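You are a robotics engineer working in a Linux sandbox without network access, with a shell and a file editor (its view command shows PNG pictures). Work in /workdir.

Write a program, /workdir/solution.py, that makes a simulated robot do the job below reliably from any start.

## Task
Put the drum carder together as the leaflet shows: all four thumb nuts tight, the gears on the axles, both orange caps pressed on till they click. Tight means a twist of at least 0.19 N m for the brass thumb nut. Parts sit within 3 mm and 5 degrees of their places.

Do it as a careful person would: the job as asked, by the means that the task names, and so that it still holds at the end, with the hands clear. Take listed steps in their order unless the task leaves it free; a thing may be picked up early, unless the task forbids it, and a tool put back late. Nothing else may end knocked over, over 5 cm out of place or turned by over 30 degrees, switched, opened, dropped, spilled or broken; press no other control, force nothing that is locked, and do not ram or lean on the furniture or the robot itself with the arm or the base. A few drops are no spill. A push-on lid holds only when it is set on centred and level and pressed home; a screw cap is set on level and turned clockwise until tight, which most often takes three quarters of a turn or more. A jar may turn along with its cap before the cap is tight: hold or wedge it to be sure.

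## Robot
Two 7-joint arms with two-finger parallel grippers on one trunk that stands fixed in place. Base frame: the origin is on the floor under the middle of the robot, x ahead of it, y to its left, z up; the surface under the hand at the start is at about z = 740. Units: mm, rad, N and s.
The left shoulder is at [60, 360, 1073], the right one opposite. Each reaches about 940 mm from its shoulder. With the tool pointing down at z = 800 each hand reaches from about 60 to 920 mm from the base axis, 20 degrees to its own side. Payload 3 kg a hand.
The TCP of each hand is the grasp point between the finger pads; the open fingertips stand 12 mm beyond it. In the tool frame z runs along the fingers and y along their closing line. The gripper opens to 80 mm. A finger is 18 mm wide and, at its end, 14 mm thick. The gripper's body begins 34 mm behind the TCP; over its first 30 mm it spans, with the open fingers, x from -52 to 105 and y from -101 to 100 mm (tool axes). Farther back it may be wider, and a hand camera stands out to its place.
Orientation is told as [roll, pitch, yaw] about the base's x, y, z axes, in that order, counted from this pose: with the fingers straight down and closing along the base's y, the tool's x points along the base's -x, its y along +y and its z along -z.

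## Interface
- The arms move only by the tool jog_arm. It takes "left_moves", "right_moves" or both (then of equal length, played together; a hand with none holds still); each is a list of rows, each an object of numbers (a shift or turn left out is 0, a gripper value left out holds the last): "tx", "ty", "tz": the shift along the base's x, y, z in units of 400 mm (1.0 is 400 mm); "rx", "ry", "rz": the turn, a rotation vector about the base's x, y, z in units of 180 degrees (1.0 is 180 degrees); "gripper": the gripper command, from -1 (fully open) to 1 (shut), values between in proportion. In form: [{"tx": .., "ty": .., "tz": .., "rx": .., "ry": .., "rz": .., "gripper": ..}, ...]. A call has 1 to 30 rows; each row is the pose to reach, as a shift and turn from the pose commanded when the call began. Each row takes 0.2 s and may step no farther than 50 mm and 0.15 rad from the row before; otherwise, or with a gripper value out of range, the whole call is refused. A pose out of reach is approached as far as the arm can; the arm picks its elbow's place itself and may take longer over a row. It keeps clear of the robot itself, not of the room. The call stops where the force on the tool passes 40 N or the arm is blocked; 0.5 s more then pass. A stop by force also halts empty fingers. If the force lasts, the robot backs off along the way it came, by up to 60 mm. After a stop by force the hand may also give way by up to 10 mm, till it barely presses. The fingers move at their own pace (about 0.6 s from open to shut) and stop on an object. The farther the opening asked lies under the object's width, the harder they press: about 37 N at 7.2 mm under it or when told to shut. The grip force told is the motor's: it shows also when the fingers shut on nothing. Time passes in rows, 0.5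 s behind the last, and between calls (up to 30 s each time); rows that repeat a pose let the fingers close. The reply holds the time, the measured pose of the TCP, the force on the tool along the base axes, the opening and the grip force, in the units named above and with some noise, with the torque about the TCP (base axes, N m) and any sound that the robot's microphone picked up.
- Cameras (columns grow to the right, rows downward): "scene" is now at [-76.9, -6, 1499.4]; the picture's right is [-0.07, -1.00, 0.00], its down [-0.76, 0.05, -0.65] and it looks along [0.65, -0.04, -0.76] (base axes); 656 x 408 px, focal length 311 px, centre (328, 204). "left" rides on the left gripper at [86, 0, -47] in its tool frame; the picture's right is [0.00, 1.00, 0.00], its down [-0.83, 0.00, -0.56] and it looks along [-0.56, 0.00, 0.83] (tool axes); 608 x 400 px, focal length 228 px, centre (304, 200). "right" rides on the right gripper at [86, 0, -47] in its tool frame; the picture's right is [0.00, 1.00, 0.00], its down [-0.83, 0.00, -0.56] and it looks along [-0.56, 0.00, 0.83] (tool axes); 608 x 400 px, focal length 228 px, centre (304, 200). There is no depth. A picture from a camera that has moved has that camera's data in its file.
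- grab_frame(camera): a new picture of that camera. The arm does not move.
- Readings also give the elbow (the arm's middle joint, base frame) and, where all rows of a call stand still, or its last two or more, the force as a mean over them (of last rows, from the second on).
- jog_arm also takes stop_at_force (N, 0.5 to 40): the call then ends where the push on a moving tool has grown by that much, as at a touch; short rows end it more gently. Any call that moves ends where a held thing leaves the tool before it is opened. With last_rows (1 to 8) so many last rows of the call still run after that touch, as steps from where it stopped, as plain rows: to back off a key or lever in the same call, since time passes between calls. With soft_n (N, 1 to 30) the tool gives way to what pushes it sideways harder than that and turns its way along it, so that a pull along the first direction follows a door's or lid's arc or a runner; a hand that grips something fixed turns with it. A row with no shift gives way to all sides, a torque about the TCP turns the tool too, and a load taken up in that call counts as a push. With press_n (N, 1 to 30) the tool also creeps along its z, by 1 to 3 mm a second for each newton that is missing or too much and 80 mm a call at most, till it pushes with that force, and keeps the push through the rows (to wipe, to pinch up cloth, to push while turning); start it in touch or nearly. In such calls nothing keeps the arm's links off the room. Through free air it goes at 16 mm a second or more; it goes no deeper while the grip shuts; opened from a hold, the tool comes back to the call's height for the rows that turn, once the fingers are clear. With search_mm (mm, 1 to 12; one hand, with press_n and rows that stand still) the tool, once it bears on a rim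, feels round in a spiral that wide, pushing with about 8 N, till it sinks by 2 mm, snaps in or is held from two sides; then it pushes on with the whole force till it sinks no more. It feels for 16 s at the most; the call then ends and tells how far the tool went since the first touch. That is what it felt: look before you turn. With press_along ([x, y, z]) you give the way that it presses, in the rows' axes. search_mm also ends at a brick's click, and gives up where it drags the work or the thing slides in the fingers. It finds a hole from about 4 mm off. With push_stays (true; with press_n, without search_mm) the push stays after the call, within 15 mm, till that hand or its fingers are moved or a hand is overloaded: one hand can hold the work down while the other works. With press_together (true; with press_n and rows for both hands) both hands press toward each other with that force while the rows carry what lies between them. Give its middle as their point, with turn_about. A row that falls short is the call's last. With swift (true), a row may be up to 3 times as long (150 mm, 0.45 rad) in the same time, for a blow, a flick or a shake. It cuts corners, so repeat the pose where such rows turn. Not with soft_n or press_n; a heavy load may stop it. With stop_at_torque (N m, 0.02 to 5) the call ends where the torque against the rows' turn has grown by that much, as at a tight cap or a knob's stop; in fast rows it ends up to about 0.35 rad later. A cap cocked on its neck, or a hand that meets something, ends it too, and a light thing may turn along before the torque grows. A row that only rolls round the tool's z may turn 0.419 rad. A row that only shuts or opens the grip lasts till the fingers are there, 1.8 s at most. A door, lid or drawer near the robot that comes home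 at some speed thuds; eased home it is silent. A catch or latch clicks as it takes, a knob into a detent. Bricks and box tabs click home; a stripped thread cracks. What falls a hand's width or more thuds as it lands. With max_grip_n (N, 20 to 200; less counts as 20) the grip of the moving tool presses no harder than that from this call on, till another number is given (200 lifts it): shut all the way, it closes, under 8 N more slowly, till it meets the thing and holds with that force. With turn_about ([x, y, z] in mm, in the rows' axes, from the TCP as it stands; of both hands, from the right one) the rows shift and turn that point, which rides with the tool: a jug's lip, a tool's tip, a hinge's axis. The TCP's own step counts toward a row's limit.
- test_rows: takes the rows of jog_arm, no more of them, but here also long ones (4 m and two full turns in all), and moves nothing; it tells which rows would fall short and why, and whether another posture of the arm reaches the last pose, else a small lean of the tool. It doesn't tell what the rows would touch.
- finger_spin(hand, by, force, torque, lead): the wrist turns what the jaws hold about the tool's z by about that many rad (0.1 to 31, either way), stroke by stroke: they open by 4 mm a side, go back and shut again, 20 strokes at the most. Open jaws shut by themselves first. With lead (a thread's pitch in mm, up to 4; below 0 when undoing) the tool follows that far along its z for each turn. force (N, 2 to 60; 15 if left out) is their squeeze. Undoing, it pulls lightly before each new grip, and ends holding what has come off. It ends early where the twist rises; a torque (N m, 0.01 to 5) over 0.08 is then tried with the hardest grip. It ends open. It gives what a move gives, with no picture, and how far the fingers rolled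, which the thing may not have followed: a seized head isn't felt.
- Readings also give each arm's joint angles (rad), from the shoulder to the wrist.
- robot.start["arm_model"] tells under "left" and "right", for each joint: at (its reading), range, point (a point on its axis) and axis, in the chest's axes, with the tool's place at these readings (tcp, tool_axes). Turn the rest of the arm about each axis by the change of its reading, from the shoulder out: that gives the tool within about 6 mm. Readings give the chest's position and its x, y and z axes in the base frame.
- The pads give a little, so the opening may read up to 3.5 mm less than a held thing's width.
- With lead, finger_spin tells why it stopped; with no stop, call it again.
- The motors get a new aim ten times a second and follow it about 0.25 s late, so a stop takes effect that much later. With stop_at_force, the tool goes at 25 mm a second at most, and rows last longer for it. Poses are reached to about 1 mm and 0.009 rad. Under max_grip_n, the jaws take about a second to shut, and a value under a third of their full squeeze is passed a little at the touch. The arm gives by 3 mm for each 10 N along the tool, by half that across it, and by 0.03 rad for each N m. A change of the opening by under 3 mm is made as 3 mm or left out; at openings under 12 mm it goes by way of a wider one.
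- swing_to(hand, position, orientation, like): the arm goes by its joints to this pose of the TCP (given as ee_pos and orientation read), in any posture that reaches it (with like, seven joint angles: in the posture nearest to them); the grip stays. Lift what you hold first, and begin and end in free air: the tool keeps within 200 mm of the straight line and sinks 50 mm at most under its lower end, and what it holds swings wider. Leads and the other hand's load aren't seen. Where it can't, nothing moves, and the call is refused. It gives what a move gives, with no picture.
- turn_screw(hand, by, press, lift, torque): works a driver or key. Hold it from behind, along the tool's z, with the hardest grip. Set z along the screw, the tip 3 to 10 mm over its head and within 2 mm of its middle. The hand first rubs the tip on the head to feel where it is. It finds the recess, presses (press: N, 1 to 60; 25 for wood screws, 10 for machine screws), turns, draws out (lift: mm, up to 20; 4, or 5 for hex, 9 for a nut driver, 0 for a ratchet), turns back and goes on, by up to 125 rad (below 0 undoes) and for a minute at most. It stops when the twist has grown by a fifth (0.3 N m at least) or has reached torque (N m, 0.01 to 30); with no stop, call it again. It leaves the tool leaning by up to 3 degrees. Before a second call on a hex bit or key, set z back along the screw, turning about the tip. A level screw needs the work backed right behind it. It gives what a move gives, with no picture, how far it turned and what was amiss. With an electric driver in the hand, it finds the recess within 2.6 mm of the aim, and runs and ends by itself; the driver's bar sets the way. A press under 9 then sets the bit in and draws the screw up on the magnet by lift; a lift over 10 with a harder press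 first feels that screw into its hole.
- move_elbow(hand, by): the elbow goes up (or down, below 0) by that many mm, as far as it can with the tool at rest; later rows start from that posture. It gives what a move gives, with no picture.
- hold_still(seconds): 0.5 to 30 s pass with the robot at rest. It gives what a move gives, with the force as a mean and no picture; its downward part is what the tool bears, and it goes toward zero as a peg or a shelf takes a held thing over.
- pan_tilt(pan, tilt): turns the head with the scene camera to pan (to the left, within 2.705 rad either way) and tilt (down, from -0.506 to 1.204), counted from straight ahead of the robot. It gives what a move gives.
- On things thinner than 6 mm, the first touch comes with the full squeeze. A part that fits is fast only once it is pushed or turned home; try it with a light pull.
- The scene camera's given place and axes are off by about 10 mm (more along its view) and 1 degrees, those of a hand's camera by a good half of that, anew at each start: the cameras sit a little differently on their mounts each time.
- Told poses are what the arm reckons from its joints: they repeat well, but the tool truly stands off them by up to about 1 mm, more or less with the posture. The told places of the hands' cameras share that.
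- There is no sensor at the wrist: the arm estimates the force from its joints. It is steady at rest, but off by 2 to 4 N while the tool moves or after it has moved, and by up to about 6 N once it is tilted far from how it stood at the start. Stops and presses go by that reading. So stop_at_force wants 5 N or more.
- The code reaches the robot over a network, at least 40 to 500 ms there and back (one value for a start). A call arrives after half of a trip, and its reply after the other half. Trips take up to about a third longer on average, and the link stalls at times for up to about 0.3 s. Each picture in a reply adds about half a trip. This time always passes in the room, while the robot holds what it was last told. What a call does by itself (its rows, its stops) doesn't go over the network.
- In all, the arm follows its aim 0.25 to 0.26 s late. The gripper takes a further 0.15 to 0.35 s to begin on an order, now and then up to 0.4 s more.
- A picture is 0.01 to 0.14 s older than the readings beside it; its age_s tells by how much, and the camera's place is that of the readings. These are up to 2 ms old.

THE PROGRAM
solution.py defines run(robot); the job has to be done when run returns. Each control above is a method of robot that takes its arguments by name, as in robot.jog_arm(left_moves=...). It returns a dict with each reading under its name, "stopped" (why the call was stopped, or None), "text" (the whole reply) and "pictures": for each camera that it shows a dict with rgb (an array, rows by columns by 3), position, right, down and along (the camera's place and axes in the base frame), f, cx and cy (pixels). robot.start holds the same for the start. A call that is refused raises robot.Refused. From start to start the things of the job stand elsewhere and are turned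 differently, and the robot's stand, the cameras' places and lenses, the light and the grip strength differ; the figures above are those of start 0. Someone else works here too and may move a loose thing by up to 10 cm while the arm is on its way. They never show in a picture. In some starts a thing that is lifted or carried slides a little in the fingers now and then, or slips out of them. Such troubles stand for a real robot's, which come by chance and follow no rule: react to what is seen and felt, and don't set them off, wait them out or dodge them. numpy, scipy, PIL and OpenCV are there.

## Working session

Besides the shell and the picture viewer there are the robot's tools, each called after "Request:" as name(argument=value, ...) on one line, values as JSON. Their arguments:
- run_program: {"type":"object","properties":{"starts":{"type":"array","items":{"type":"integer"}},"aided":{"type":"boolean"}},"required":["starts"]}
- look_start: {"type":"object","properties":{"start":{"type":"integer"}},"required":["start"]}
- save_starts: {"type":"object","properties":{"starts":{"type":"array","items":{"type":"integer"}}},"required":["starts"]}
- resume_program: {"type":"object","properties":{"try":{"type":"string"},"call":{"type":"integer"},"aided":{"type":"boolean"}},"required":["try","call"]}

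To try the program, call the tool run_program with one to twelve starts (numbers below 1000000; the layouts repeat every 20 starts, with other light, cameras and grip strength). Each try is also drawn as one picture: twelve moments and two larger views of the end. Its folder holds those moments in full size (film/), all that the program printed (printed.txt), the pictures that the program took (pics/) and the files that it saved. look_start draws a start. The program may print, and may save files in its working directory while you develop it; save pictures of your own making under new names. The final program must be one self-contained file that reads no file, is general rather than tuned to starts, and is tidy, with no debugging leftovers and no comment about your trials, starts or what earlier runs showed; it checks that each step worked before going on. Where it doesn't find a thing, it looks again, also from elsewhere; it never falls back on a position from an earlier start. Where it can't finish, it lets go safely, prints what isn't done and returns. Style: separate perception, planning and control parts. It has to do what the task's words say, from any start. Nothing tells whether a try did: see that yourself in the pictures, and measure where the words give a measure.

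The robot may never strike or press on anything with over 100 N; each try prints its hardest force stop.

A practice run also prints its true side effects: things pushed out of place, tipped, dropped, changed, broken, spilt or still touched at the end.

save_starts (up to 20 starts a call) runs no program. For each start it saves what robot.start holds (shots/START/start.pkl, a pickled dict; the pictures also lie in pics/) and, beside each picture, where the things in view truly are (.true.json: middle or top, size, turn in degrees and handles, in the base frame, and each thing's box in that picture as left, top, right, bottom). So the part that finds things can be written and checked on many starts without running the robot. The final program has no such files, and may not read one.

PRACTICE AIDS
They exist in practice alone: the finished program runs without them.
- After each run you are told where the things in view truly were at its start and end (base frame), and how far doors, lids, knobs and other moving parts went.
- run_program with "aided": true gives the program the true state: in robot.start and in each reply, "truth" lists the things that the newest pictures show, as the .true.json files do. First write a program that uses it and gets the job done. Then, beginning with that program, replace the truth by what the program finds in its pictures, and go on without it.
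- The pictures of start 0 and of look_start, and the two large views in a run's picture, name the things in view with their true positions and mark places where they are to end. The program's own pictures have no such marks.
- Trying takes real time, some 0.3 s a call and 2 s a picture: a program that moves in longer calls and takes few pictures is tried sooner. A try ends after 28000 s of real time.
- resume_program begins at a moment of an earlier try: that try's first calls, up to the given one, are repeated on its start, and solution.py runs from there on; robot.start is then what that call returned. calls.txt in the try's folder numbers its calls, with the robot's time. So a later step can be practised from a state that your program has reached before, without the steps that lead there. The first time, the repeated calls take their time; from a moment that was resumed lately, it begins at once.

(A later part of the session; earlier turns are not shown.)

```bash
cd /workdir; cat dev/src/j_job.py dev/src/h_control.py; cat dev/hooks.py
```

```text
# =====================================================================================
# The job, in the leaflet's order
# =====================================================================================

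SEATED_MM = 2.5
PATIENCE_S = 3300.0


class Job:
    def __init__(self, robot):
        self.scene = Scene()
        self.skills = Skills(Link(robot), self.scene)
        self.planner = Planner(self.scene, {side: arm.reach for side, arm in self.skills.arms.items()})
        self.searches = 0

    def get_bearings(self):
        """Calibrates both cameras and finds the kit, looking from new places till that has worked."""
        views, calibrated = {side: [] for side in MIRROR}, set()
        for offset in ((0, 0, 0), (60, 0, 30), (-20, 50, 60)):
            for side in ("right", "left"):
                views[side] += self.skills.survey(side, offset)
                if side not in calibrated and calibrate(self.skills.arms[side].camera, views[side]):
                    calibrated.add(side)
            both = views["left"] + views["right"]
            if len(calibrated) == 2 and (self.scene.board is not None or self.scene.find_board(both)):
                self.scene.take_stock(both)
                if self.scene.carder is not None:
                    return
        raise Setback("the kit is not made out")

    def find_again(self, part):
        """Looks for a lost part about the place where it was last, then all over the table."""
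        if part.last_seen is not None:
            views = self.skills.look_over(part.last_seen)
            if views and self.scene.search([part], views, part.last_seen[:2] + np.array([[-200], [200]]), thorough=True):
                return
        self.searches += 1
        offset = (40 * (self.searches % 3 - 1), 30 * (-1) ** self.searches, 0)
        views = self.skills.survey("right", offset) + self.skills.survey("left", offset)
        self.scene.follow_carder(views)
        if not self.scene.search([part], views, thorough=True):
            raise Setback(f"a {part.kind.name} is not found")

    def deliver(self, arm, put, half_on=False):
        """Gets the load on to a seat or, failing that, down on the board. Returns the goal that it came to."""
        part = arm.load.part
        for attempt in range(7):
            try:
                if put and (half_on or self.skills.size_up(arm, put)):
                    self.skills.put_on(arm, put, half_on)
                    return put.goal
            except Setback:
                if arm.load is None:
                    raise
                self.planner.failures.append((arm.side, put.goal.pose() @ arm.load.hold.tool))
            seats = self.planner.seat_goals(part.kind) if put and put.goal.seat and attempt < 3 else []
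            half_on, put = False, (self.planner.placing(arm.side, part, arm.load.hold, seats)
                                   or self.planner.placing(arm.side, part, arm.load.hold, self.planner.spare_goals(part)))
        raise Setback(f"the {part.kind.name} can't be put down")

    def carry_out(self, plan, lifted=True):
        arm, part = self.skills.take_over(plan.side), plan.pick.part
        half_on = self.scene.half_on(part)
        try:
            self.skills.take(arm, plan.pick, plan.hold)
        except Setback:
            self.planner.failures.append((plan.side, plan.pick.pose @ plan.hold.tool))
            raise
        try:
            if lifted and half_on:
                self.skills.draw_off(arm, half_on[0])
            if lifted:
                self.skills.lift(arm)
        except Setback:
            if arm.load is None:
                raise
        goal = self.deliver(arm, plan.put, half_on=not lifted)
        self.skills.inspect(arm, part, goal)
        if not part.kind.thread:
            self.note_if_seated(part)

    def make_room_for(self, nut):
        """Moves a nut away from the carder while a hand still gets at it."""
        plan, _ = self.planner.relay(nut)
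        if plan:
            self.carry_out(plan)

    def note_if_seated(self, part):
        seat, out = self.scene.half_on(part) or (None, np.inf)
        if out < SEATED_MM:
            self.scene.mount(part, seat)

    def screw_down(self, part, seat):
        found = self.planner.spinning(seat)
        if found is None:
            raise Setback("no hand can turn the nut")
        side, tool = found
        arm = self.skills.take_over(side)
        try:
            self.skills.tighten(arm, part, seat, tool)
        except Setback:
            self.planner.failures.append(found)
            raise
        part.pose = self.scene.carder @ shift(*seat)
        self.skills.inspect(arm, part, Goal(self.scene.carder, shift(*seat), NUT.entry, seat=seat))
        self.note_if_seated(part)

    def advance(self, kind):
        """Does the next thing that the parts of a kind need."""
        for part in self.scene.loose(kind):
            if part.pose is None:
                return self.find_again(part)
        for part in self.scene.loose(kind):
            seat, out = self.scene.half_on(part) or (None, None)
            if seat and kind.thread and out < kind.thread + 3.5:
                return self.screw_down(part, seat)
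            if seat and out < SEATED_MM and kind is not CAP:
                return self.scene.mount(part, seat)
            plan = seat and self.planner.homing(part, seat, out)
            if plan:
                return self.carry_out(plan, lifted=False)
        plan = self.planner.next_move(self.scene.loose(kind))
        if plan:
            return self.carry_out(plan)
        for part in self.scene.loose(kind):
            part.pose, part.last_seen = None, part.pose[:3, 3]
        raise Setback(f"no way is found to take the {kind.name}")

    def persist(self, step, wanting, tries):
        """Repeats a step while something is wanting. Returns the last setback, if there was one."""
        trouble = None
        for _ in range(tries):
            if wanting() and self.skills.link.state["time"] > PATIENCE_S:
                raise trouble or Setback("the job takes too long")
            try:
                if wanting():
                    step()
            except Setback as setback:
                trouble = setback
                self.empty_hands()
        return trouble

    def assemble(self):
        self.get_bearings()
        for nut in self.scene.loose(NUT):
            self.persist(lambda: self.make_room_for(nut),
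                         lambda: nut.pose is not None and hemmed_in(nut.pose, Obstacles(self.scene, foreseen=True, wanted=nut)), 2)
        for kind in STEPS:
            trouble = self.persist(lambda: self.advance(kind), lambda: self.scene.loose(kind), 8 + 4 * len(kind.seats))
            if self.scene.loose(kind):
                raise trouble or Setback(f"the {kind.name} does not stay in its seat")

    def empty_hands(self):
        """Sets down what a hand still holds, right where it is."""
        for arm in self.skills.arms.values():
            with contextlib.suppress(Setback):
                if arm.load:
                    part = arm.load.part
                    arm.move(raised(arm.aim, TABLE_Z - arm.aim[2, 3]), step=5, stop_at_force=TOUCH_N)
                    self.skills.let_go(arm)
                    part.pose, part.last_seen = None, part.pose[:3, 3]

    def clear_hands(self):
        self.empty_hands()
        for arm in self.skills.arms.values():
            with contextlib.suppress(Setback):
                self.skills.park(arm)


def run(robot):
    job = Job(robot)
    try:
        job.assemble()
    except Setback as setback:
        print(f"Stopped: {setback}.")
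    finally:
        job.clear_hands()
    missing = [part.kind.name for part in job.scene.parts if not part.seat]
    print("Not on the carder: " + ", ".join(missing) + "." if missing else "The drum carder is put together.")


# =====================================================================================
# Control: one arm with its gripper and camera
# =====================================================================================

class Setback(Exception):
    """A step did not work out. The job goes on from what a new look shows."""


class Link:
    """The robot, its latest readings and the number of clicks that it has heard."""

    def __init__(self, robot):
        self.robot, self.state, self.clicks = robot, robot.start, 0

    def act(self, control, **arguments):
        """Calls a control. Returns why it stopped early, or None."""
        try:
            self.state = getattr(self.robot, control)(**arguments)
        except self.robot.Refused as refusal:
            raise Setback(f"{control} was refused: {refusal}") from None
        self.clicks += bool(re.search(r"heard:.*(snap|click)", self.state["text"]))
        return self.state["stopped"]


def as_row(origin, T, width):
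    twist = twist_between(origin, T) / np.r_[400, 400, 400, np.pi, np.pi, np.pi]
    row = dict(zip(("tx", "ty", "tz", "rx", "ry", "rz"), map(float, twist)))
    if width is not None:
        row["gripper"] = float(np.clip(1 - width / 40, -1, 1))
    return row


@dataclass(eq=False)
class Load:
    """A part in the fingers, with its pose in the tool frame and a picture of it at that pose."""
    part: Part
    pose: np.ndarray
    width: float
    picture: View

    @property
    def hold(self):
        return Hold(inverse(self.pose), self.width)


class Arm:
    ROWS_PER_CALL = 22

    def __init__(self, link, side):
        self.link, self.side, self.camera, self.load = link, side, Camera(), None
        chest = pose(link.state["chest position"], nearest_rotation(np.array(link.state["chest axes"]).T))
        self.reach = Reach(link.state["arm_model"][side], chest)
        self.aim = self.tool

    def reading(self, name):
        return self.link.state[f"{self.side}_{name}"]

    @property
    def tool(self):
        return pose(self.reading("ee_pos"), Rotation.from_euler("xyz", self.reading("orientation")).as_matrix() @ TOOL_DOWN)

    @property
    def width(self):
        return self.reading("width")

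    @property
    def force(self):
        return np.array(self.reading("force"), float)

    @property
    def burden(self):
        """The held part's shape and its pose in the tool frame, or None."""
        return self.load and (self.load.part.kind.shape, self.load.pose)

    @property
    def askew(self):
        """Whether the arm has wound itself out of the posture that the plans reckon with."""
        angles = self.reading("joint angles")
        return abs(angles[2]) > 0.6 or abs(angles[4]) > 2.1 or abs(angles[6] - self.reach.posture(self.tool)[2]) > 1.0

    def is_at(self, T, mm=6.0):
        distance, degrees = gap(T, self.tool)
        return distance < mm and degrees < 3

    def play(self, rows, **options):
        """Plays rows, each a pose and an opening or None, in one call. Returns why it stopped early, or None."""
        moves = [as_row(self.aim, T, width) for T, width in rows]
        stopped = self.link.act("jog_arm", **{f"{self.side}_moves": moves}, **options)
        astray = "press_n" in options or "out of reach" in self.link.state["text"] or gap(rows[-1][0], self.tool)[0] > 12
        self.aim = self.tool if stopped or astray else rows[-1][0]
        if stopped and "left the tool" in stopped:
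            self.link.act("hold_still", seconds=2.0)
        self.notice_loss()
        return stopped

    def move(self, *poses, step=45.0, rest=1, width=None, **options):
        """Goes through the poses as far as it can. Returns why it was stopped, or None."""
        while poses:
            rows = paced(self.aim, poses, step)
            rows, poses = rows[:self.ROWS_PER_CALL], rows[self.ROWS_PER_CALL:]
            stopped = self.play([(T, width) for T in rows + rows[-1:] * (0 if poses else rest)], **options)
            if stopped or not self.is_at(rows[-1], 15):
                return stopped
        return None

    def notice_loss(self):
        if self.load and self.width < self.load.width / 2:
            part, self.load = self.load.part, None
            part.last_seen = self.tool[:3, 3]
            raise Setback(f"the {part.kind.name} slipped out of the fingers")

    def go(self, *poses, **options):
        """A move that has to arrive."""
        stopped = self.move(*poses, **options)
        if not stopped and options.get("rest", 1) and not self.is_at(poses[-1], 2.5):
            self.aim = self.tool
            stopped = self.move(poses[-1], **options)
        if stopped or not self.is_at(poses[-1]):
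            self.aim = self.tool
            raise Setback(stopped or f"the {self.side} hand fell short")

    def swing(self, T):
        """Goes to a pose in free air by the joints, ending in a posture with the elbow up."""
        orientation = Rotation.from_matrix(T[:3, :3] @ TOOL_DOWN).as_euler("xyz")
        self.link.act("swing_to", hand=self.side, position=T[:3, 3].tolist(), orientation=orientation.tolist(),
                      like=self.reach.joints(T).tolist())
        self.aim = T if self.is_at(T) else self.tool

    def grip(self, width):
        self.move(self.aim, width=width)

    def feel_in(self, direction, force):
        """Presses along a direction and feels round in a spiral till the held part sinks in."""
        self.move(self.aim, rest=2, press_n=force, search_mm=3, press_along=direction.tolist())

    def wriggle(self, direction, force):
        """Creeps along a level direction in a widening spiral, holding the load's weight, till the push has grown."""
        aside, shares = np.cross(EZ, direction), np.linspace(0, 1, 29)[1:]
        spiral = 2.2 * np.sqrt(shares) * np.exp(5.5j * np.pi * np.sqrt(shares))
        self.play([(moved(self.aim, z.real * aside + z.imag * EZ + 1.5 * share * direction), None)
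                   for z, share in zip(spiral, shares)], stop_at_force=force)

    def regrip(self, T, opening, squeeze):
        """Opens the fingers, rolls to a pose about their axis and shuts them again with so many newtons."""
        rolls_only = angle(self.aim[:3, 2], T[:3, 2]) < 0.01 and gap(self.aim, T)[0] < 0.7
        way = [self.aim] + paced(self.aim, [T], 2, 0.4 if rolls_only else 0.14) + [T]
        if self.play([(P, opening) for P in way] + [(T, 0)], max_grip_n=squeeze):
            raise Setback("the fingers met something")

    def twist(self, T, pace, torque):
        """Rolls on to a pose by so many radians a row. Returns whether that torque stopped it."""
        return "torque" in (self.play([(P, None) for P in paced(self.aim, [T], 2, pace)], stop_at_torque=torque) or "")

    def look(self):
        view = View(self.link.robot.grab_frame(camera=self.side)["pictures"][self.side], self.camera, self.width)
        if self.load:
            view.carried = [(self.load.part.kind.shape, view.tool @ self.load.pose)]
        return view


# ---------------- development hooks (not part of the final program)
import os, pickle, time, traceback
np.set_printoptions(precision=1, suppress=True, linewidth=200)
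_T0 = time.time(); _LOG = open('log.txt', 'a'); _J = {}; _VIEWS = []
def log(*a):
    j = _J.get('job'); _LOG.write(f"{j.skills.link.state['time'] if j else 0:7.1f} #{_J.get('calls', 0):<4d} " + ' '.join(map(str, a)) + '\n'); _LOG.flush()
def _tw(A, B):
    t = twist_between(A, B); return np.r_[t[:3], np.degrees(t[3:])]
def _rel(F, T): return _tw(np.eye(4), inverse(F) @ T)
def _td(T, F):
    l, y = lean_and_yaw(inverse(F) @ T); return f"{np.round((inverse(F) @ T)[:3, 3]).astype(int)} y{y:.0f} l{np.degrees(l[:2]).round().astype(int)}"
def _wrap(owner, name, before=None, after=None):
    f = getattr(owner, name) if not isinstance(owner, dict) else owner[name]
    def g(*a, **k):
        t = time.process_time(); memo = before(*a, **k) if before else None
        try: r = f(*a, **k)
        except Setback as e:
            if not getattr(e, 'told', 0): e.told = 1; log('!! SETBACK in', name, ':', str(e)[:200])
            raise
        if after: after(r, memo, time.process_time() - t, *a, **k)
        return r
    if isinstance(owner, dict): owner[name] = g
    else: setattr(owner, name, g)
def _act(r, m, t, link, control, **k):
    _J['calls'] = _J.get('calls', 0) + 1; st = link.state
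    if (st['time'] > _J.get('t0', 0) + 3600 or time.time() > _T0 + 6600) and not _J.get('abort'): _J['abort'] = 1; raise TimeoutError('dev guard')
    heard = re.search(r'heard:.*', st['text'])
    if heard: log('   HEARD', heard[0][:100])
    if st['stopped'] and not re.search('as was asked', st['stopped']): log('   stopped:', st['stopped'][:260])
    if control != 'jog_arm': log('   ', control, st.get('fingers rolled'), k.get('hand'), st.get(k.get('hand', 'left') + '_ee_pos'), np.round(st[k.get('hand', 'left') + '_joint angles'], 2).tolist(), np.round(k.get('like', []), 2).tolist())
    for s in ('left', 'right'):
        if np.linalg.norm(st[s + '_force']) > 12 and not _J.get('quiet'): log('   force', s, st[s + '_force'])
_wrap(Link, 'act', after=_act)
def _look(v, m, t, arm):
    _J['calls'] = _J.get('calls', 0) + 1; v.name = len(_VIEWS)
    _VIEWS.append(dict(side=arm.side, told=v.told, width=v.width, err=arm.camera.error, call=_J['calls'], time=arm.link.state['time'], load=arm.load and (arm.load.part.kind.name, arm.load.pose), scene=_scene_data()))
    pickle.dump(_VIEWS[-1], open('views.pkl', 'ab'))
_wrap(Arm, 'look', after=_look)
def _moved(r, m, t, arm, *poses, **k):
    d = gap(poses[-1], arm.tool)
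    if not r and 'press_n' not in k and (d[0] > 4 or d[1] > 2) and not _J.get('quiet'): log('   off by', np.array(d), arm.side, np.array(arm.reading('joint angles')).round(2).tolist(), np.round(arm.reach.posture(poses[-1]), 2).tolist())
_wrap(Arm, 'move', after=_moved)
_wrap(Arm, 'go'); _wrap(Skills, 'travel'); _wrap(Skills, 'put_on'); _wrap(Skills, 'take'); _wrap(Job, 'advance'); _wrap(Skills, 'size_up')
def _scene_data():
    sc = _J['job'].scene
    return dict(board=sc.board, base=sc.base.pose, parts=[(p.pose, p.seat, p.last_seen) for p in sc.parts])
def _checkpoint():
    j = _J['job']; A = j.skills.arms
    if any(a.load for a in A.values()): return
    os.makedirs('/workdir/dev/ckpt', exist_ok=True); st = j.skills.link.state
    key = '%.1f_%.0f' % (st['time'], st['left_ee_pos'][0] + st['right_ee_pos'][1])
    pickle.dump(dict(scene=_scene_data(), calls=_J.get('calls', 0), arms={s: (a.aim, a.camera.error, None) for s, a in A.items()}, model=_J['model']), open(f'/workdir/dev/ckpt/{key}.pkl', 'wb'))
def _plan(job, plan, lifted=True):
    sc = job.scene; g = plan.put.goal
    log('PLAN', plan.pick.part.kind.name, plan.side, 'pick', _td(plan.pick.pose @ plan.hold.tool, sc.board), 'o%.0f' % plan.pick.opening, '| put', _td(g.pose() @ plan.hold.tool, g.frame), 'short', plan.put.short, 'bs', plan.put.backstop, 'seat' if g.seat else 'SPARE', '' if lifted else 'HOME')
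_wrap(Job, 'carry_out', before=_plan)
_wrap(Job, 'advance', before=lambda job, kind: (_checkpoint(), log('==', kind.name)))
_wrap(Job, 'find_again', before=lambda job, part: log('FIND AGAIN', part.kind.name, part.last_seen), after=lambda r, m, t, job, part: log('  found', _rel(job.scene.board, part.pose), 'cpu %.0f' % t))
_wrap(Job, 'screw_down', before=lambda job, part, seat: log('SCREW', seat))
_wrap(Planner, 'next_move', after=lambda r, m, t, *a, **k: (t > 20 or not r) and log('  planner cpu %.0f' % t, bool(r)))
_wrap(Planner, 'placing', after=lambda r, m, t, pl, side, part, hold, goals: goals and log('  placing', r and (_td(r.goal.pose() @ hold.tool, r.goal.frame), r.short, r.goal.seat)))
_wrap(Scene, 'take_stock', after=lambda r, m, t, sc, v: log('stock', r, 'cpu %.0f' % t, _tw(np.eye(4), sc.board), [p.kind.name for p in sc.parts if p.pose is None]))
_wrap(globals(), 'calibrate', after=lambda r, m, t, c, v: log('calibrate', r, c.error[:3], np.degrees(c.error[3:]), 'cpu %.0f' % t))
def _rating(r, m, t, sc, *a): _J['rating'] = r[1]
_wrap(Scene, 'settle', after=_rating); _wrap(Scene, 'trace', after=_rating)
_wrap(Scene, 'trace', after=lambda r, m, t, sc, part, starts, v: log('   trace', len(starts), 'r%.2f' % r[1], _rel(sc.carder, r[0]), 'v', v[-1].name))
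_wrap(Scene, 'search', after=lambda r, m, t, sc, parts, v, *a, **k: log('   search', parts[0].kind.name, r, 'cpu %.0f' % t))
_wrap(Scene, 'follow', before=lambda sc, p, v: p.pose, after=lambda r, m, t, sc, p, v: log('   follow', r and _tw(m, p.pose), 'r%.2f' % _J['rating'], 'v', v[-1].name))
def _fit(r, m, t, shape, *a, **k):
    if _J.get('job') and shape is _J['job'].scene.assembly: _J['cscore'] = max(_J.get('cscore', 0), r.score)
_wrap(globals(), 'fit_edges', after=_fit)
def _fc(sc, v): _J['cscore'] = 0; return sc.carder
_wrap(Scene, 'follow_carder', before=_fc, after=lambda r, m, t, sc, v: log('   carder', r, _rel(m, sc.carder)[[0, 1, 2, 5]], 's%.2f' % _J['cscore'], 'v', v[-1].name, 'cpu %.0f' % t if t > 3 else ''))
_wrap(Scene, 'axle_shift', after=lambda r, *a: log('   axle shift %.1f' % r))
_wrap(Scene, 'mount', after=lambda r, m, t, sc, p, seat: log('MOUNTED', p.kind.name, seat))
_wrap(globals(), 'slide_in_hand', after=lambda r, m, t, kind, T, e, v: r is not None and log('   SLID', _tw(shift(z=5), r @ shift(z=5))[[0, 2, 4]], 'v', e.name, v[-1].name))
_wrap(Arm, 'wriggle', before=lambda arm, *a: _where(arm, 'CAUGHT'), after=lambda r, m, t, arm, *a: _where(arm, 'wriggled'))
_wrap(Arm, 'twist', before=lambda arm, *a: (arm.tool, arm.width), after=lambda r, m, t, arm, T, pace, torque: r and log('   twist stopped after %.0f' % gap(m[0], arm.tool)[1], 'limit', torque, 'w', m[1], 'z %.1f' % _rel(_J['job'].scene.carder, arm.tool)[2]))
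_wrap(Skills, 'check_grip', before=lambda sk, arm, part, hold, planned: log('   grip', arm.width, 'err', _tw(planned, inverse(arm.tool) @ part.pose)))
def _where(arm, tag):
    g = _J.get('goal')
    if g and arm.load: log('  ', tag, _rel(g.frame @ pose(g.place[:3, 3]), arm.tool @ arm.load.pose @ pose(rotation=g.place[:3, :3].T)), 'F', arm.force)
_wrap(Skills, 'put_on', before=lambda sk, arm, put, h: _J.update(goal=put.goal), after=lambda *a: _J.update(goal=None))
_wrap(Skills, 'line_up', after=lambda r, m, t, sk, arm, g: _where(arm, 'lined up'))
_wrap(Arm, 'feel_in', before=lambda arm, *a: _where(arm, 'CAUGHT'), after=lambda r, m, t, arm, *a: _where(arm, 'felt'))
_wrap(Skills, 'let_go', before=lambda sk, arm: _where(arm, 'letting go'))
def _snap(sk, arm, g): _J['quiet'] = _J['push'] = 1
_wrap(Skills, 'snap_on', before=_snap, after=lambda *a: _J.update(quiet=0, push=0))
_wrap(Arm, 'move', after=lambda r, m, t, arm, *a, **k: _J.get('push') and _where(arm, 'push'))
_run, _init, _bearings = run, Job.__init__, Job.get_bearings
def _job_init(job, robot):
    st = robot.start; state = None
    if st['time'] > 0:
        def _off(f):
            t, p = map(float, f[:-4].split('_')); return abs(t - st['time']) + abs(p - st['left_ee_pos'][0] - st['right_ee_pos'][1])
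        state = pickle.load(open('/workdir/dev/ckpt/' + min(os.listdir('/workdir/dev/ckpt'), key=_off), 'rb'))
        st.setdefault('arm_model', state['model']); st['arm_model'] = state['model']
    _init(job, robot); _J.update(job=job, model=st['arm_model'])
    if state:
        sc, d = job.scene, state['scene']; sc.board, sc.base.pose = d['board'], d['base']; _J['calls'] = state['calls']
        for p, (T, seat, last) in zip(sc.parts, d['parts']):
            p.pose, p.last_seen = T, last
            if seat: sc.mount(p, seat)
        for s, a in job.skills.arms.items(): a.aim, a.camera.error, _ = state['arms'][s]
        job.get_bearings = lambda: None
Job.__init__ = _job_init
def run(robot):
    try: _run(robot)
    except Exception: log(traceback.format_exc()); print(traceback.format_exc()[-400:])
    log('END')
_wrap(Scene, 'best_stance', after=lambda r, m, t, sc, p, found, v: (_J.update(rating=r[1]), p.kind.shape.radius < SMALL and not p.kind.alike(found[0], r[0]) and log('   STANCE', _tw(found[0], r[0]), 'r%.2f -> %.2f' % (found[1], r[1]))))
_wrap(Job, 'empty_hands', before=lambda job: any(a.load for a in job.skills.arms.values()) and log('EMPTYING HANDS'))
```

```bash
cd /workdir; for r in runs/035_start*; do echo "== $r $(wc -l < $r/log.txt)"; grep -n -i -E "setback|Stopped:|force|slipp|left the" $r/log.txt | grep -v -E "twist stopped" | cut -c1-170 | head -24; done
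```

```text
== runs/035_start400 486
46:  205.9 #97      force left [5.2, -7.1, 8.9]
49:  212.3 #99   !! SETBACK in put_on : the side wall has gone beside its seat
55:  219.6 #106  !! SETBACK in size_up : the carder is not made out
58:  224.1 #110  !! SETBACK in size_up : the carder is not made out
123:  460.1 #249  !! SETBACK in travel : the right hand has no safe way
142:  526.0 #294     stopped: stopped in row 3 (right hand): it sank and bears again, or is held from two sides; the commanded pose is now the measured one
166:  639.0 #362     stopped: stopped in row 3 (right hand): it sank and bears again, or is held from two sides; the commanded pose is now the measured one
216:  828.9 #478     stopped: stopped in row 3 (left hand): it sank and bears again, or is held from two sides; the commanded pose is now the measured one
233:  879.7 #512     stopped: stopped in row 3 (right hand): it sank and bears again, or is held from two sides; the commanded pose is now the measured one
249:  931.6 #544     stopped: stopped in row 3 (right hand): it sank and bears again, or is held from two sides; the commanded pose is now the measured one
261: 1084.2 #596     stopped: stopped in row 9 (left hand): the torque grew by the amount asked; the commanded pose is now the measured one
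263: 1093.0 #598     stopped: stopped in row 17 (left hand): the torque grew by the amount asked; the commanded pose is now the measured one
265: 1097.2 #600     stopped: stopped in row 2 (left hand): the torque grew by the amount asked; the commanded pose is now the measured one
280: 1150.0 #633     stopped: stopped in row 3 (left hand): it sank and bears again, or is held from two sides; the commanded pose is now the measured one
292: 1213.7 #661     stopped: stopped in row 3 (right hand): the torque grew by the amount asked; the commanded pose is now the measured one
294: 1220.7 #663     stopped: stopped in row 9 (right hand): the torque grew by the amount asked; the commanded pose is now the measured one
296: 1277.8 #679     stopped: stopped in row 8 (right hand): the torque grew by the amount asked; the commanded pose is now the measured one
298: 1284.4 #681     stopped: stopped in row 10 (right hand): the torque grew by the amount asked; the commanded pose is now the measured one
300: 1314.1 #689     stopped: stopped in row 9 (right hand): the torque grew by the amount asked; the commanded pose is now the measured one
302: 1343.8 #697     stopped: stopped in row 6 (right hand): the torque grew by the amount asked; the commanded pose is now the measured one
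304: 1348.3 #699     stopped: stopped in row 2 (right hand): the torque grew by the amount asked; the commanded pose is now the measured one
306: 1354.0 #701     stopped: stopped in row 8 (right hand): the torque grew by the amount asked; the commanded pose is now the measured one
308: 1358.4 #703     stopped: stopped in row 3 (right hand): the torque grew by the amount asked; the commanded pose is now the measured one
340: 1566.1 #805     stopped: stopped in row 7 (right hand): the torque grew by the amount asked; the commanded pose is now the measured one
== runs/035_start402 877
63:  205.0 #128     stopped: stopped in row 3 (left hand): it sank and bears again, or is held from two sides; the commanded pose is now the measured one
200:  682.4 #453     stopped: stopped in row 4 (right hand): the torque grew by the amount asked; the commanded pose is now the measured one
202:  729.1 #467     stopped: stopped in row 11 (right hand): the torque grew by the amount asked; the commanded pose is now the measured one
204:  734.3 #469     stopped: stopped in row 6 (right hand): the torque grew by the amount asked; the commanded pose is now the measured one
206:  737.8 #471     stopped: stopped in row 3 (right hand): the torque grew by the amount asked; the commanded pose is now the measured one
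229:  824.7 #527     stopped: stopped in row 5 (left hand): the torque grew by the amount asked; the commanded pose is now the measured one
231:  911.8 #553     stopped: stopped in row 9 (left hand): the torque grew by the amount asked; the commanded pose is now the measured one
233:  917.9 #555     stopped: stopped in row 5 (left hand): the torque grew by the amount asked; the commanded pose is now the measured one
235:  924.4 #557     stopped: stopped in row 10 (left hand): the torque grew by the amount asked; the commanded pose is now the measured one
237:  928.4 #559     stopped: stopped in row 4 (left hand): the torque grew by the amount asked; the commanded pose is now the measured one
252:  974.8 #592     stopped: stopped in row 3 (left hand): it sank and bears again, or is held from two sides; the commanded pose is now the measured one
264: 1019.7 #616     stopped: stopped in row 9 (right hand): the torque grew by the amount asked; the commanded pose is now the measured one
266: 1039.5 #622     stopped: stopped in row 3 (right hand): the torque grew by the amount asked; the commanded pose is now the measured one
268: 1053.5 #626     stopped: stopped in row 4 (right hand): the torque grew by the amount asked; the commanded pose is now the measured one
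270: 1058.9 #628     stopped: stopped in row 9 (right hand): the torque grew by the amount asked; the commanded pose is now the measured one
272: 1074.1 #632     stopped: stopped in row 16 (right hand): the torque grew by the amount asked; the commanded pose is now the measured one
283: 1177.8 #674     stopped: stopped in row 2 (left hand): the torque grew by the amount asked; the commanded pose is now the measured one
285: 1182.0 #676     stopped: stopped in row 3 (left hand): the torque grew by the amount asked; the commanded pose is now the measured one
287: 1187.4 #678     stopped: stopped in row 7 (left hand): the torque grew by the amount asked; the commanded pose is now the measured one
289: 1190.8 #680     stopped: stopped in row 3 (left hand): the torque grew by the amount asked; the commanded pose is now the measured one
301: 1228.0 #702  !! SETBACK in travel : the right hand has no safe way
318: 1297.4 #747     stopped: stopped in row 3 (left hand): it sank and bears again, or is held from two sides; the commanded pose is now the measured one
330: 1404.0 #791     stopped: stopped in row 7 (right hand): the torque grew by the amount asked; the commanded pose is now the measured one
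332: 1425.9 #797     stopped: stopped in row 9 (right hand): the torque grew by the amount asked; the commanded pose is now the measured one
== runs/035_start403 441
72:  232.6 #147  !! SETBACK in check_grip : the fingers missed the feed chute
78:  246.6 #156  !! SETBACK in take : the feed chute is not where it was
97:  299.0 #199  !! SETBACK in travel : the left hand has no safe way
103:  317.7 #212     stopped: stopped in row 3 (left hand): it sank and bears again, or is held from two sides; the commanded pose is now the measured one
135:  426.8 #280     stopped: stopped in row 3 (left hand): it sank and bears again, or is held from two sides; the commanded pose is now the measured one
159:  506.2 #345     stopped: stopped in row 3 (left hand): it sank and bears again, or is held from two sides; the commanded pose is now the measured one
176:  545.7 #377     stopped: stopped in row 3 (left hand): it sank and bears again, or is held from two sides; the commanded pose is now the measured one
191:  584.4 #409     stopped: stopped in row 3 (left hand): it sank and bears again, or is held from two sides; the commanded pose is now the measured one
206:  633.5 #440     stopped: stopped in row 3 (left hand): it sank and bears again, or is held from two sides; the commanded pose is now the measured one
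217:  696.7 #469     stopped: stopped in row 4 (left hand): the torque grew by the amount asked; the commanded pose is now the measured one
219:  754.4 #485     stopped: stopped in row 7 (left hand): the torque grew by the amount asked; the commanded pose is now the measured one
221:  766.7 #489     stopped: stopped in row 2 (left hand): the torque grew by the amount asked; the commanded pose is now the measured one
223:  794.9 #497     stopped: stopped in row 4 (left hand): the torque grew by the amount asked; the commanded pose is now the measured one
225:  814.2 #503     stopped: stopped in row 3 (left hand): the torque grew by the amount asked; the commanded pose is now the measured one
227:  818.4 #505     stopped: stopped in row 4 (left hand): the torque grew by the amount asked; the commanded pose is now the measured one
229:  823.4 #507     stopped: stopped in row 7 (left hand): the torque grew by the amount asked; the commanded pose is now the measured one
231:  828.8 #509     stopped: stopped in row 9 (left hand): the torque grew by the amount asked; the commanded pose is now the measured one
256:  962.1 #577     stopped: stopped in row 9 (left hand): the torque grew by the amount asked; the commanded pose is now the measured one
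258: 1033.9 #597     stopped: stopped in row 14 (left hand): the torque grew by the amount asked; the commanded pose is now the measured one
260: 1041.7 #599     stopped: stopped in row 15 (left hand): the torque grew by the amount asked; the commanded pose is now the measured one
262: 1045.7 #601     stopped: stopped in row 3 (left hand): the torque grew by the amount asked; the commanded pose is now the measured one
284: 1123.9 #654     stopped: stopped in row 5 (left hand): the torque grew by the amount asked; the commanded pose is now the measured one
286: 1223.9 #682     stopped: stopped in row 3 (left hand): the torque grew by the amount asked; the commanded pose is now the measured one
288: 1237.7 #686     stopped: stopped in row 4 (left hand): the torque grew by the amount asked; the commanded pose is now the measured one
== runs/035_start404 489
90:  380.7 #221  !! SETBACK in travel : the right hand has no safe way
123:  495.9 #300     stopped: stopped in row 3 (left hand): it sank and bears again, or is held from two sides; the commanded pose is now the measured one
147:  596.0 #365     stopped: stopped in row 3 (left hand): it sank and bears again, or is held from two sides; the commanded pose is now the measured one
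163:  642.7 #397     stopped: stopped in row 3 (left hand): it sank and bears again, or is held from two sides; the commanded pose is now the measured one
213:  821.9 #495     stopped: stopped in row 3 (left hand): it sank and bears again, or is held from two sides; the commanded pose is now the measured one
225:  892.8 #525     stopped: stopped in row 4 (right hand): the torque grew by the amount asked; the commanded pose is now the measured one
227:  898.6 #527     stopped: stopped in row 9 (right hand): the torque grew by the amount asked; the commanded pose is now the measured one
229:  933.1 #537     stopped: stopped in row 3 (right hand): the torque grew by the amount asked; the commanded pose is now the measured one
231:  938.0 #539     stopped: stopped in row 4 (right hand): the torque grew by the amount asked; the commanded pose is now the measured one
233:  978.5 #551     stopped: stopped in row 3 (right hand): the torque grew by the amount asked; the commanded pose is now the measured one
235:  994.6 #555     stopped: stopped in row 9 (right hand): the torque grew by the amount asked; the commanded pose is now the measured one
237: 1025.8 #563     stopped: stopped in row 8 (right hand): the torque grew by the amount asked; the commanded pose is now the measured one
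239: 1035.0 #565     stopped: stopped in row 18 (right hand): the torque grew by the amount asked; the commanded pose is now the measured one
241: 1039.5 #567     stopped: stopped in row 3 (right hand): the torque grew by the amount asked; the commanded pose is now the measured one
243: 1043.2 #569     stopped: stopped in row 3 (right hand): the torque grew by the amount asked; the commanded pose is now the measured one
267: 1180.5 #636     stopped: stopped in row 8 (left hand): the torque grew by the amount asked; the commanded pose is now the measured one
269: 1202.3 #642     stopped: stopped in row 7 (left hand): the torque grew by the amount asked; the commanded pose is now the measured one
271: 1210.0 #644     stopped: stopped in row 14 (left hand): the torque grew by the amount asked; the commanded pose is now the measured one
273: 1223.8 #648     stopped: stopped in row 10 (left hand): the torque grew by the amount asked; the commanded pose is now the measured one
298: 1340.8 #713     stopped: stopped in row 3 (left hand): it sank and bears again, or is held from two sides; the commanded pose is now the measured one
308: 1373.3 #732     stopped: stopped in row 5 (left hand): the torque grew by the amount asked; the commanded pose is now the measured one
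310: 1414.6 #744     stopped: stopped in row 3 (left hand): the torque grew by the amount asked; the commanded pose is now the measured one
312: 1434.6 #750     stopped: stopped in row 4 (left hand): the torque grew by the amount asked; the commanded pose is now the measured one
314: 1470.3 #760     stopped: stopped in row 3 (left hand): the torque grew by the amount asked; the commanded pose is now the measured one
== runs/035_start405 470
91:  288.3 #192     stopped: stopped in row 3 (right hand): it sank and bears again, or is held from two sides; the commanded pose is now the measured one
118:  382.8 #247     stopped: stopped in row 3 (left hand): the held thing left the tool; the commanded pose is now the measured one
120:  385.4 #248  !! SETBACK in move : the bearing rail slipped out of the fingers
144:  477.4 #300     stopped: stopped in row 11 (right hand): the force on the tool passed its limit at 40 N (the readings are from after the stop); the commanded pose is
155:  517.0 #335  !! SETBACK in travel : the left hand has no safe way
159:  523.0 #341  !! SETBACK in travel : the left hand has no safe way
163:  528.3 #346  !! SETBACK in travel : the left hand has no safe way
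167:  535.0 #352  !! SETBACK in travel : the left hand has no safe way
229:  730.0 #495     stopped: stopped in row 9 (right hand): the torque grew by the amount asked; the commanded pose is now the measured one
231:  744.4 #499     stopped: stopped in row 7 (right hand): the torque grew by the amount asked; the commanded pose is now the measured one
233:  789.0 #513     stopped: stopped in row 4 (right hand): the torque grew by the amount asked; the commanded pose is now the measured one
235:  793.8 #515     stopped: stopped in row 6 (right hand): the torque grew by the amount asked; the commanded pose is now the measured one
237:  805.3 #519     stopped: stopped in row 4 (right hand): the torque grew by the amount asked; the commanded pose is now the measured one
246:  833.5 #538     stopped: stopped in row 6 (right hand): the torque grew by the amount asked; the commanded pose is now the measured one
248:  878.9 #552     stopped: stopped in row 5 (right hand): the torque grew by the amount asked; the commanded pose is now the measured one
< truncated lines 117-139 >
...asured one
261: 1155.2 #673     stopped: stopped in row 3 (right hand): the torque grew by the amount asked; the commanded pose is now the measured one
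277: 1201.2 #706     stopped: stopped in row 3 (left hand): it sank and bears again, or is held from two sides; the commanded pose is now the measured one
288: 1229.2 #725     stopped: stopped in row 7 (left hand): the torque grew by the amount asked; the commanded pose is now the measured one
290: 1262.2 #735     stopped: stopped in row 3 (left hand): the torque grew by the amount asked; the commanded pose is now the measured one
292: 1317.5 #751     stopped: stopped in row 6 (left hand): the torque grew by the amount asked; the commanded pose is now the measured one
294: 1338.0 #757     stopped: stopped in row 5 (left hand): the torque grew by the amount asked; the commanded pose is now the measured one
296: 1342.1 #759     stopped: stopped in row 3 (left hand): the torque grew by the amount asked; the commanded pose is now the measured one
298: 1367.3 #767     stopped: stopped in row 3 (left hand): the torque grew by the amount asked; the commanded pose is now the measured one
300: 1373.0 #769     stopped: stopped in row 7 (left hand): the torque grew by the amount asked; the commanded pose is now the measured one
302: 1379.0 #771     stopped: stopped in row 7 (left hand): the torque grew by the amount asked; the commanded pose is now the measured one
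304: 1383.1 #773     stopped: stopped in row 4 (left hand): the torque grew by the amount asked; the commanded pose is now the measured one
== runs/035_start407 536
72:  231.6 #148  !! SETBACK in travel : the right hand has no safe way
78:  253.0 #161     stopped: stopped in row 3 (right hand): it sank and bears again, or is held from two sides; the commanded pose is now the measured one
108:  343.3 #229     stopped: stopped in row 3 (left hand): it sank and bears again, or is held from two sides; the commanded pose is now the measured one
111:  348.9 #231     stopped: stopped in row 3 (left hand): it sank and bears again, or is held from two sides; the commanded pose is now the measured one
145:  483.3 #326     stopped: stopped in row 3 (right hand): it sank and bears again, or is held from two sides; the commanded pose is now the measured one
158:  507.8 #345     stopped: stopped in row 3 (right hand): it sank and bears again, or is held from two sides; the commanded pose is now the measured one
202:  642.3 #442     stopped: stopped in row 3 (right hand): it sank and bears again, or is held from two sides; the commanded pose is now the measured one
212:  780.9 #491     stopped: stopped in row 9 (right hand): the torque grew by the amount asked; the commanded pose is now the measured one
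214:  793.9 #495     stopped: stopped in row 11 (right hand): the torque grew by the amount asked; the commanded pose is now the measured one
229:  846.2 #529     stopped: stopped in row 3 (right hand): it sank and bears again, or is held from two sides; the commanded pose is now the measured one
239:  898.9 #554     stopped: stopped in row 9 (right hand): the torque grew by the amount asked; the commanded pose is now the measured one
241:  965.2 #572     stopped: stopped in row 4 (right hand): the torque grew by the amount asked; the commanded pose is now the measured one
243: 1006.5 #584     stopped: stopped in row 6 (right hand): the torque grew by the amount asked; the commanded pose is now the measured one
245: 1011.0 #586     stopped: stopped in row 5 (right hand): the torque grew by the amount asked; the commanded pose is now the measured one
247: 1024.4 #590     stopped: stopped in row 10 (right hand): the torque grew by the amount asked; the commanded pose is now the measured one
272: 1171.4 #662     stopped: stopped in row 3 (right hand): the torque grew by the amount asked; the commanded pose is now the measured one
274: 1228.7 #678     stopped: stopped in row 6 (right hand): the torque grew by the amount asked; the commanded pose is now the measured one
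276: 1234.1 #680     stopped: stopped in row 7 (right hand): the torque grew by the amount asked; the commanded pose is now the measured one
278: 1249.2 #684     stopped: stopped in row 12 (right hand): the torque grew by the amount asked; the commanded pose is now the measured one
302: 1348.3 #749     stopped: stopped in row 3 (right hand): it sank and bears again, or is held from two sides; the commanded pose is now the measured one
312: 1401.8 #774     stopped: stopped in row 6 (right hand): the torque grew by the amount asked; the commanded pose is now the measured one
314: 1443.8 #786     stopped: stopped in row 7 (right hand): the torque grew by the amount asked; the commanded pose is now the measured one
316: 1473.0 #794     stopped: stopped in row 4 (right hand): the torque grew by the amount asked; the commanded pose is now the measured one
318: 1512.9 #806     stopped: stopped in row 3 (right hand): the torque grew by the amount asked; the commanded pose is now the measured one
== runs/035_start410 479
71:  296.1 #156     stopped: stopped in row 3 (left hand): it sank and bears again, or is held from two sides; the commanded pose is now the measured one
84:  330.3 #178  !! SETBACK in travel : the right hand has no safe way
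90:  352.6 #191     stopped: stopped in row 3 (right hand): it sank and bears again, or is held from two sides; the commanded pose is now the measured one
121:  457.0 #257     stopped: stopped in row 3 (right hand): it sank and bears again, or is held from two sides; the commanded pose is now the measured one
124:  463.9 #259     stopped: stopped in row 3 (right hand): it sank and bears again, or is held from two sides; the commanded pose is now the measured one
151:  578.5 #326     stopped: stopped in row 3 (right hand): it sank and bears again, or is held from two sides; the commanded pose is now the measured one
168:  636.8 #359     stopped: stopped in row 3 (left hand): it sank and bears again, or is held from two sides; the commanded pose is now the measured one
185:  696.5 #393     stopped: stopped in row 3 (right hand): it sank and bears again, or is held from two sides; the commanded pose is now the measured one
209:  795.5 #448     stopped: stopped in row 7 (right hand): the torque grew by the amount asked; the commanded pose is now the measured one
211:  810.7 #452     stopped: stopped in row 8 (right hand): the torque grew by the amount asked; the commanded pose is now the measured one
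213:  876.2 #470     stopped: stopped in row 5 (right hand): the torque grew by the amount asked; the commanded pose is now the measured one
215:  888.8 #474     stopped: stopped in row 4 (right hand): the torque grew by the amount asked; the commanded pose is now the measured one
217:  894.5 #476     stopped: stopped in row 7 (right hand): the torque grew by the amount asked; the commanded pose is now the measured one
219:  923.5 #484     stopped: stopped in row 5 (right hand): the torque grew by the amount asked; the commanded pose is now the measured one
221:  955.1 #492     stopped: stopped in row 9 (right hand): the torque grew by the amount asked; the commanded pose is now the measured one
223:  965.0 #494     stopped: stopped in row 14 (right hand): the torque grew by the amount asked; the commanded pose is now the measured one
225:  969.4 #496     stopped: stopped in row 3 (right hand): the torque grew by the amount asked; the commanded pose is now the measured one
227:  973.5 #498     stopped: stopped in row 3 (right hand): the torque grew by the amount asked; the commanded pose is now the measured one
235:  988.5 #510  !! SETBACK in take : the thumb nut is not where it was
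256: 1087.7 #559     stopped: stopped in row 4 (right hand): the torque grew by the amount asked; the commanded pose is now the measured one
258: 1093.3 #561     stopped: stopped in row 5 (right hand): the torque grew by the amount asked; the commanded pose is now the measured one
260: 1105.4 #565     stopped: stopped in row 4 (right hand): the torque grew by the amount asked; the commanded pose is now the measured one
269: 1206.2 #602     stopped: stopped in row 6 (right hand): the torque grew by the amount asked; the commanded pose is now the measured one
271: 1226.5 #608     stopped: stopped in row 3 (right hand): the torque grew by the amount asked; the commanded pose is now the measured one
== runs/035_start416 503
52:  247.9 #133  !! SETBACK in travel : the right hand has no safe way
94:  395.5 #228  !! SETBACK in put_on : the feed chute has gone beside its seat
144:  553.4 #324  !! SETBACK in take : the bearing rail is not where it was
148:  571.7 #328  !! SETBACK in take : the bearing rail is not where it was
182:  736.7 #427     stopped: stopped in row 3 (right hand): it sank and bears again, or is held from two sides; the commanded pose is now the measured one
207:  833.2 #494     stopped: stopped in row 3 (right hand): it sank and bears again, or is held from two sides; the commanded pose is now the measured one
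237:  910.5 #558     stopped: stopped in row 3 (right hand): it sank and bears again, or is held from two sides; the commanded pose is now the measured one
262: 1024.1 #622     stopped: stopped in row 2 (right hand): the torque grew by the amount asked; the commanded pose is now the measured one
264: 1052.5 #630     stopped: stopped in row 3 (right hand): the torque grew by the amount asked; the commanded pose is now the measured one
266: 1067.2 #634     stopped: stopped in row 6 (right hand): the torque grew by the amount asked; the commanded pose is now the measured one
268: 1088.2 #640     stopped: stopped in row 7 (right hand): the torque grew by the amount asked; the commanded pose is now the measured one
270: 1093.0 #642     stopped: stopped in row 3 (right hand): the torque grew by the amount asked; the commanded pose is now the measured one
272: 1148.5 #658     stopped: stopped in row 2 (right hand): the torque grew by the amount asked; the commanded pose is now the measured one
274: 1153.7 #660     stopped: stopped in row 5 (right hand): the torque grew by the amount asked; the commanded pose is now the measured one
276: 1160.3 #662     stopped: stopped in row 10 (right hand): the torque grew by the amount asked; the commanded pose is now the measured one
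278: 1164.2 #664     stopped: stopped in row 3 (right hand): the torque grew by the amount asked; the commanded pose is now the measured one
300: 1248.4 #720     stopped: stopped in row 3 (right hand): the torque grew by the amount asked; the commanded pose is now the measured one
302: 1351.3 #750     stopped: stopped in row 9 (right hand): the torque grew by the amount asked; the commanded pose is now the measured one
304: 1356.5 #752     stopped: stopped in row 3 (right hand): the torque grew by the amount asked; the commanded pose is now the measured one
306: 1360.0 #754     stopped: stopped in row 3 (right hand): the torque grew by the amount asked; the commanded pose is now the measured one
308: 1364.5 #756     stopped: stopped in row 5 (right hand): the torque grew by the amount asked; the commanded pose is now the measured one
323: 1408.8 #789     stopped: stopped in row 3 (right hand): it sank and bears again, or is held from two sides; the commanded pose is now the measured one
335: 1546.7 #841     stopped: stopped in row 12 (left hand): the torque grew by the amount asked; the commanded pose is now the measured one
337: 1554.6 #843     stopped: stopped in row 14 (left hand): the torque grew by the amount asked; the commanded pose is now the measured one
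== runs/035_start417 452
29:  109.3 #48   !! SETBACK in travel : the left hand has no safe way
122:  541.1 #298     stopped: stopped in row 3 (right hand): it sank and bears again, or is held from two sides; the commanded pose is now the measured one
149:  681.4 #367     stopped: stopped in row 3 (right hand): it sank and bears again, or is held from two sides; the commanded pose is now the measured one
165:  756.6 #402     stopped: stopped in row 3 (right hand): it sank and bears again, or is held from two sides; the commanded pose is now the measured one
185:  814.5 #439     stopped: stopped in row 3 (left hand): it sank and bears again, or is held from two sides; the commanded pose is now the measured one
202:  868.2 #473     stopped: stopped in row 3 (right hand): it sank and bears again, or is held from two sides; the commanded pose is now the measured one
217:  914.4 #503     stopped: stopped in row 3 (right hand): it sank and bears again, or is held from two sides; the commanded pose is now the measured one
227: 1000.9 #536     stopped: stopped in row 8 (right hand): the torque grew by the amount asked; the commanded pose is now the measured one
229: 1060.9 #552     stopped: stopped in row 9 (right hand): the torque grew by the amount asked; the commanded pose is now the measured one
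231: 1066.7 #554     stopped: stopped in row 4 (right hand): the torque grew by the amount asked; the commanded pose is now the measured one
233: 1071.0 #556     stopped: stopped in row 4 (right hand): the torque grew by the amount asked; the commanded pose is now the measured one
235: 1074.7 #558     stopped: stopped in row 3 (right hand): the torque grew by the amount asked; the commanded pose is now the measured one
257: 1167.3 #610     stopped: stopped in row 9 (right hand): the torque grew by the amount asked; the commanded pose is now the measured one
259: 1174.6 #612     stopped: stopped in row 7 (right hand): the torque grew by the amount asked; the commanded pose is now the measured one
261: 1274.7 #640     stopped: stopped in row 6 (right hand): the torque grew by the amount asked; the commanded pose is now the measured one
263: 1289.5 #644     stopped: stopped in row 6 (right hand): the torque grew by the amount asked; the commanded pose is now the measured one
265: 1294.2 #646     stopped: stopped in row 4 (right hand): the torque grew by the amount asked; the commanded pose is now the measured one
267: 1299.6 #648     stopped: stopped in row 6 (right hand): the torque grew by the amount asked; the commanded pose is now the measured one
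269: 1303.9 #650     stopped: stopped in row 4 (right hand): the torque grew by the amount asked; the commanded pose is now the measured one
283: 1357.3 #680  !! SETBACK in travel : the left hand has no safe way
289: 1378.7 #691     stopped: stopped in row 3 (left hand): it sank and bears again, or is held from two sides; the commanded pose is now the measured one
301: 1522.0 #741     stopped: stopped in row 9 (right hand): the torque grew by the amount asked; the commanded pose is now the measured one
303: 1527.5 #743     stopped: stopped in row 3 (right hand): the torque grew by the amount asked; the commanded pose is now the measured one
305: 1534.7 #745     stopped: stopped in row 9 (right hand): the torque grew by the amount asked; the commanded pose is now the measured one
```

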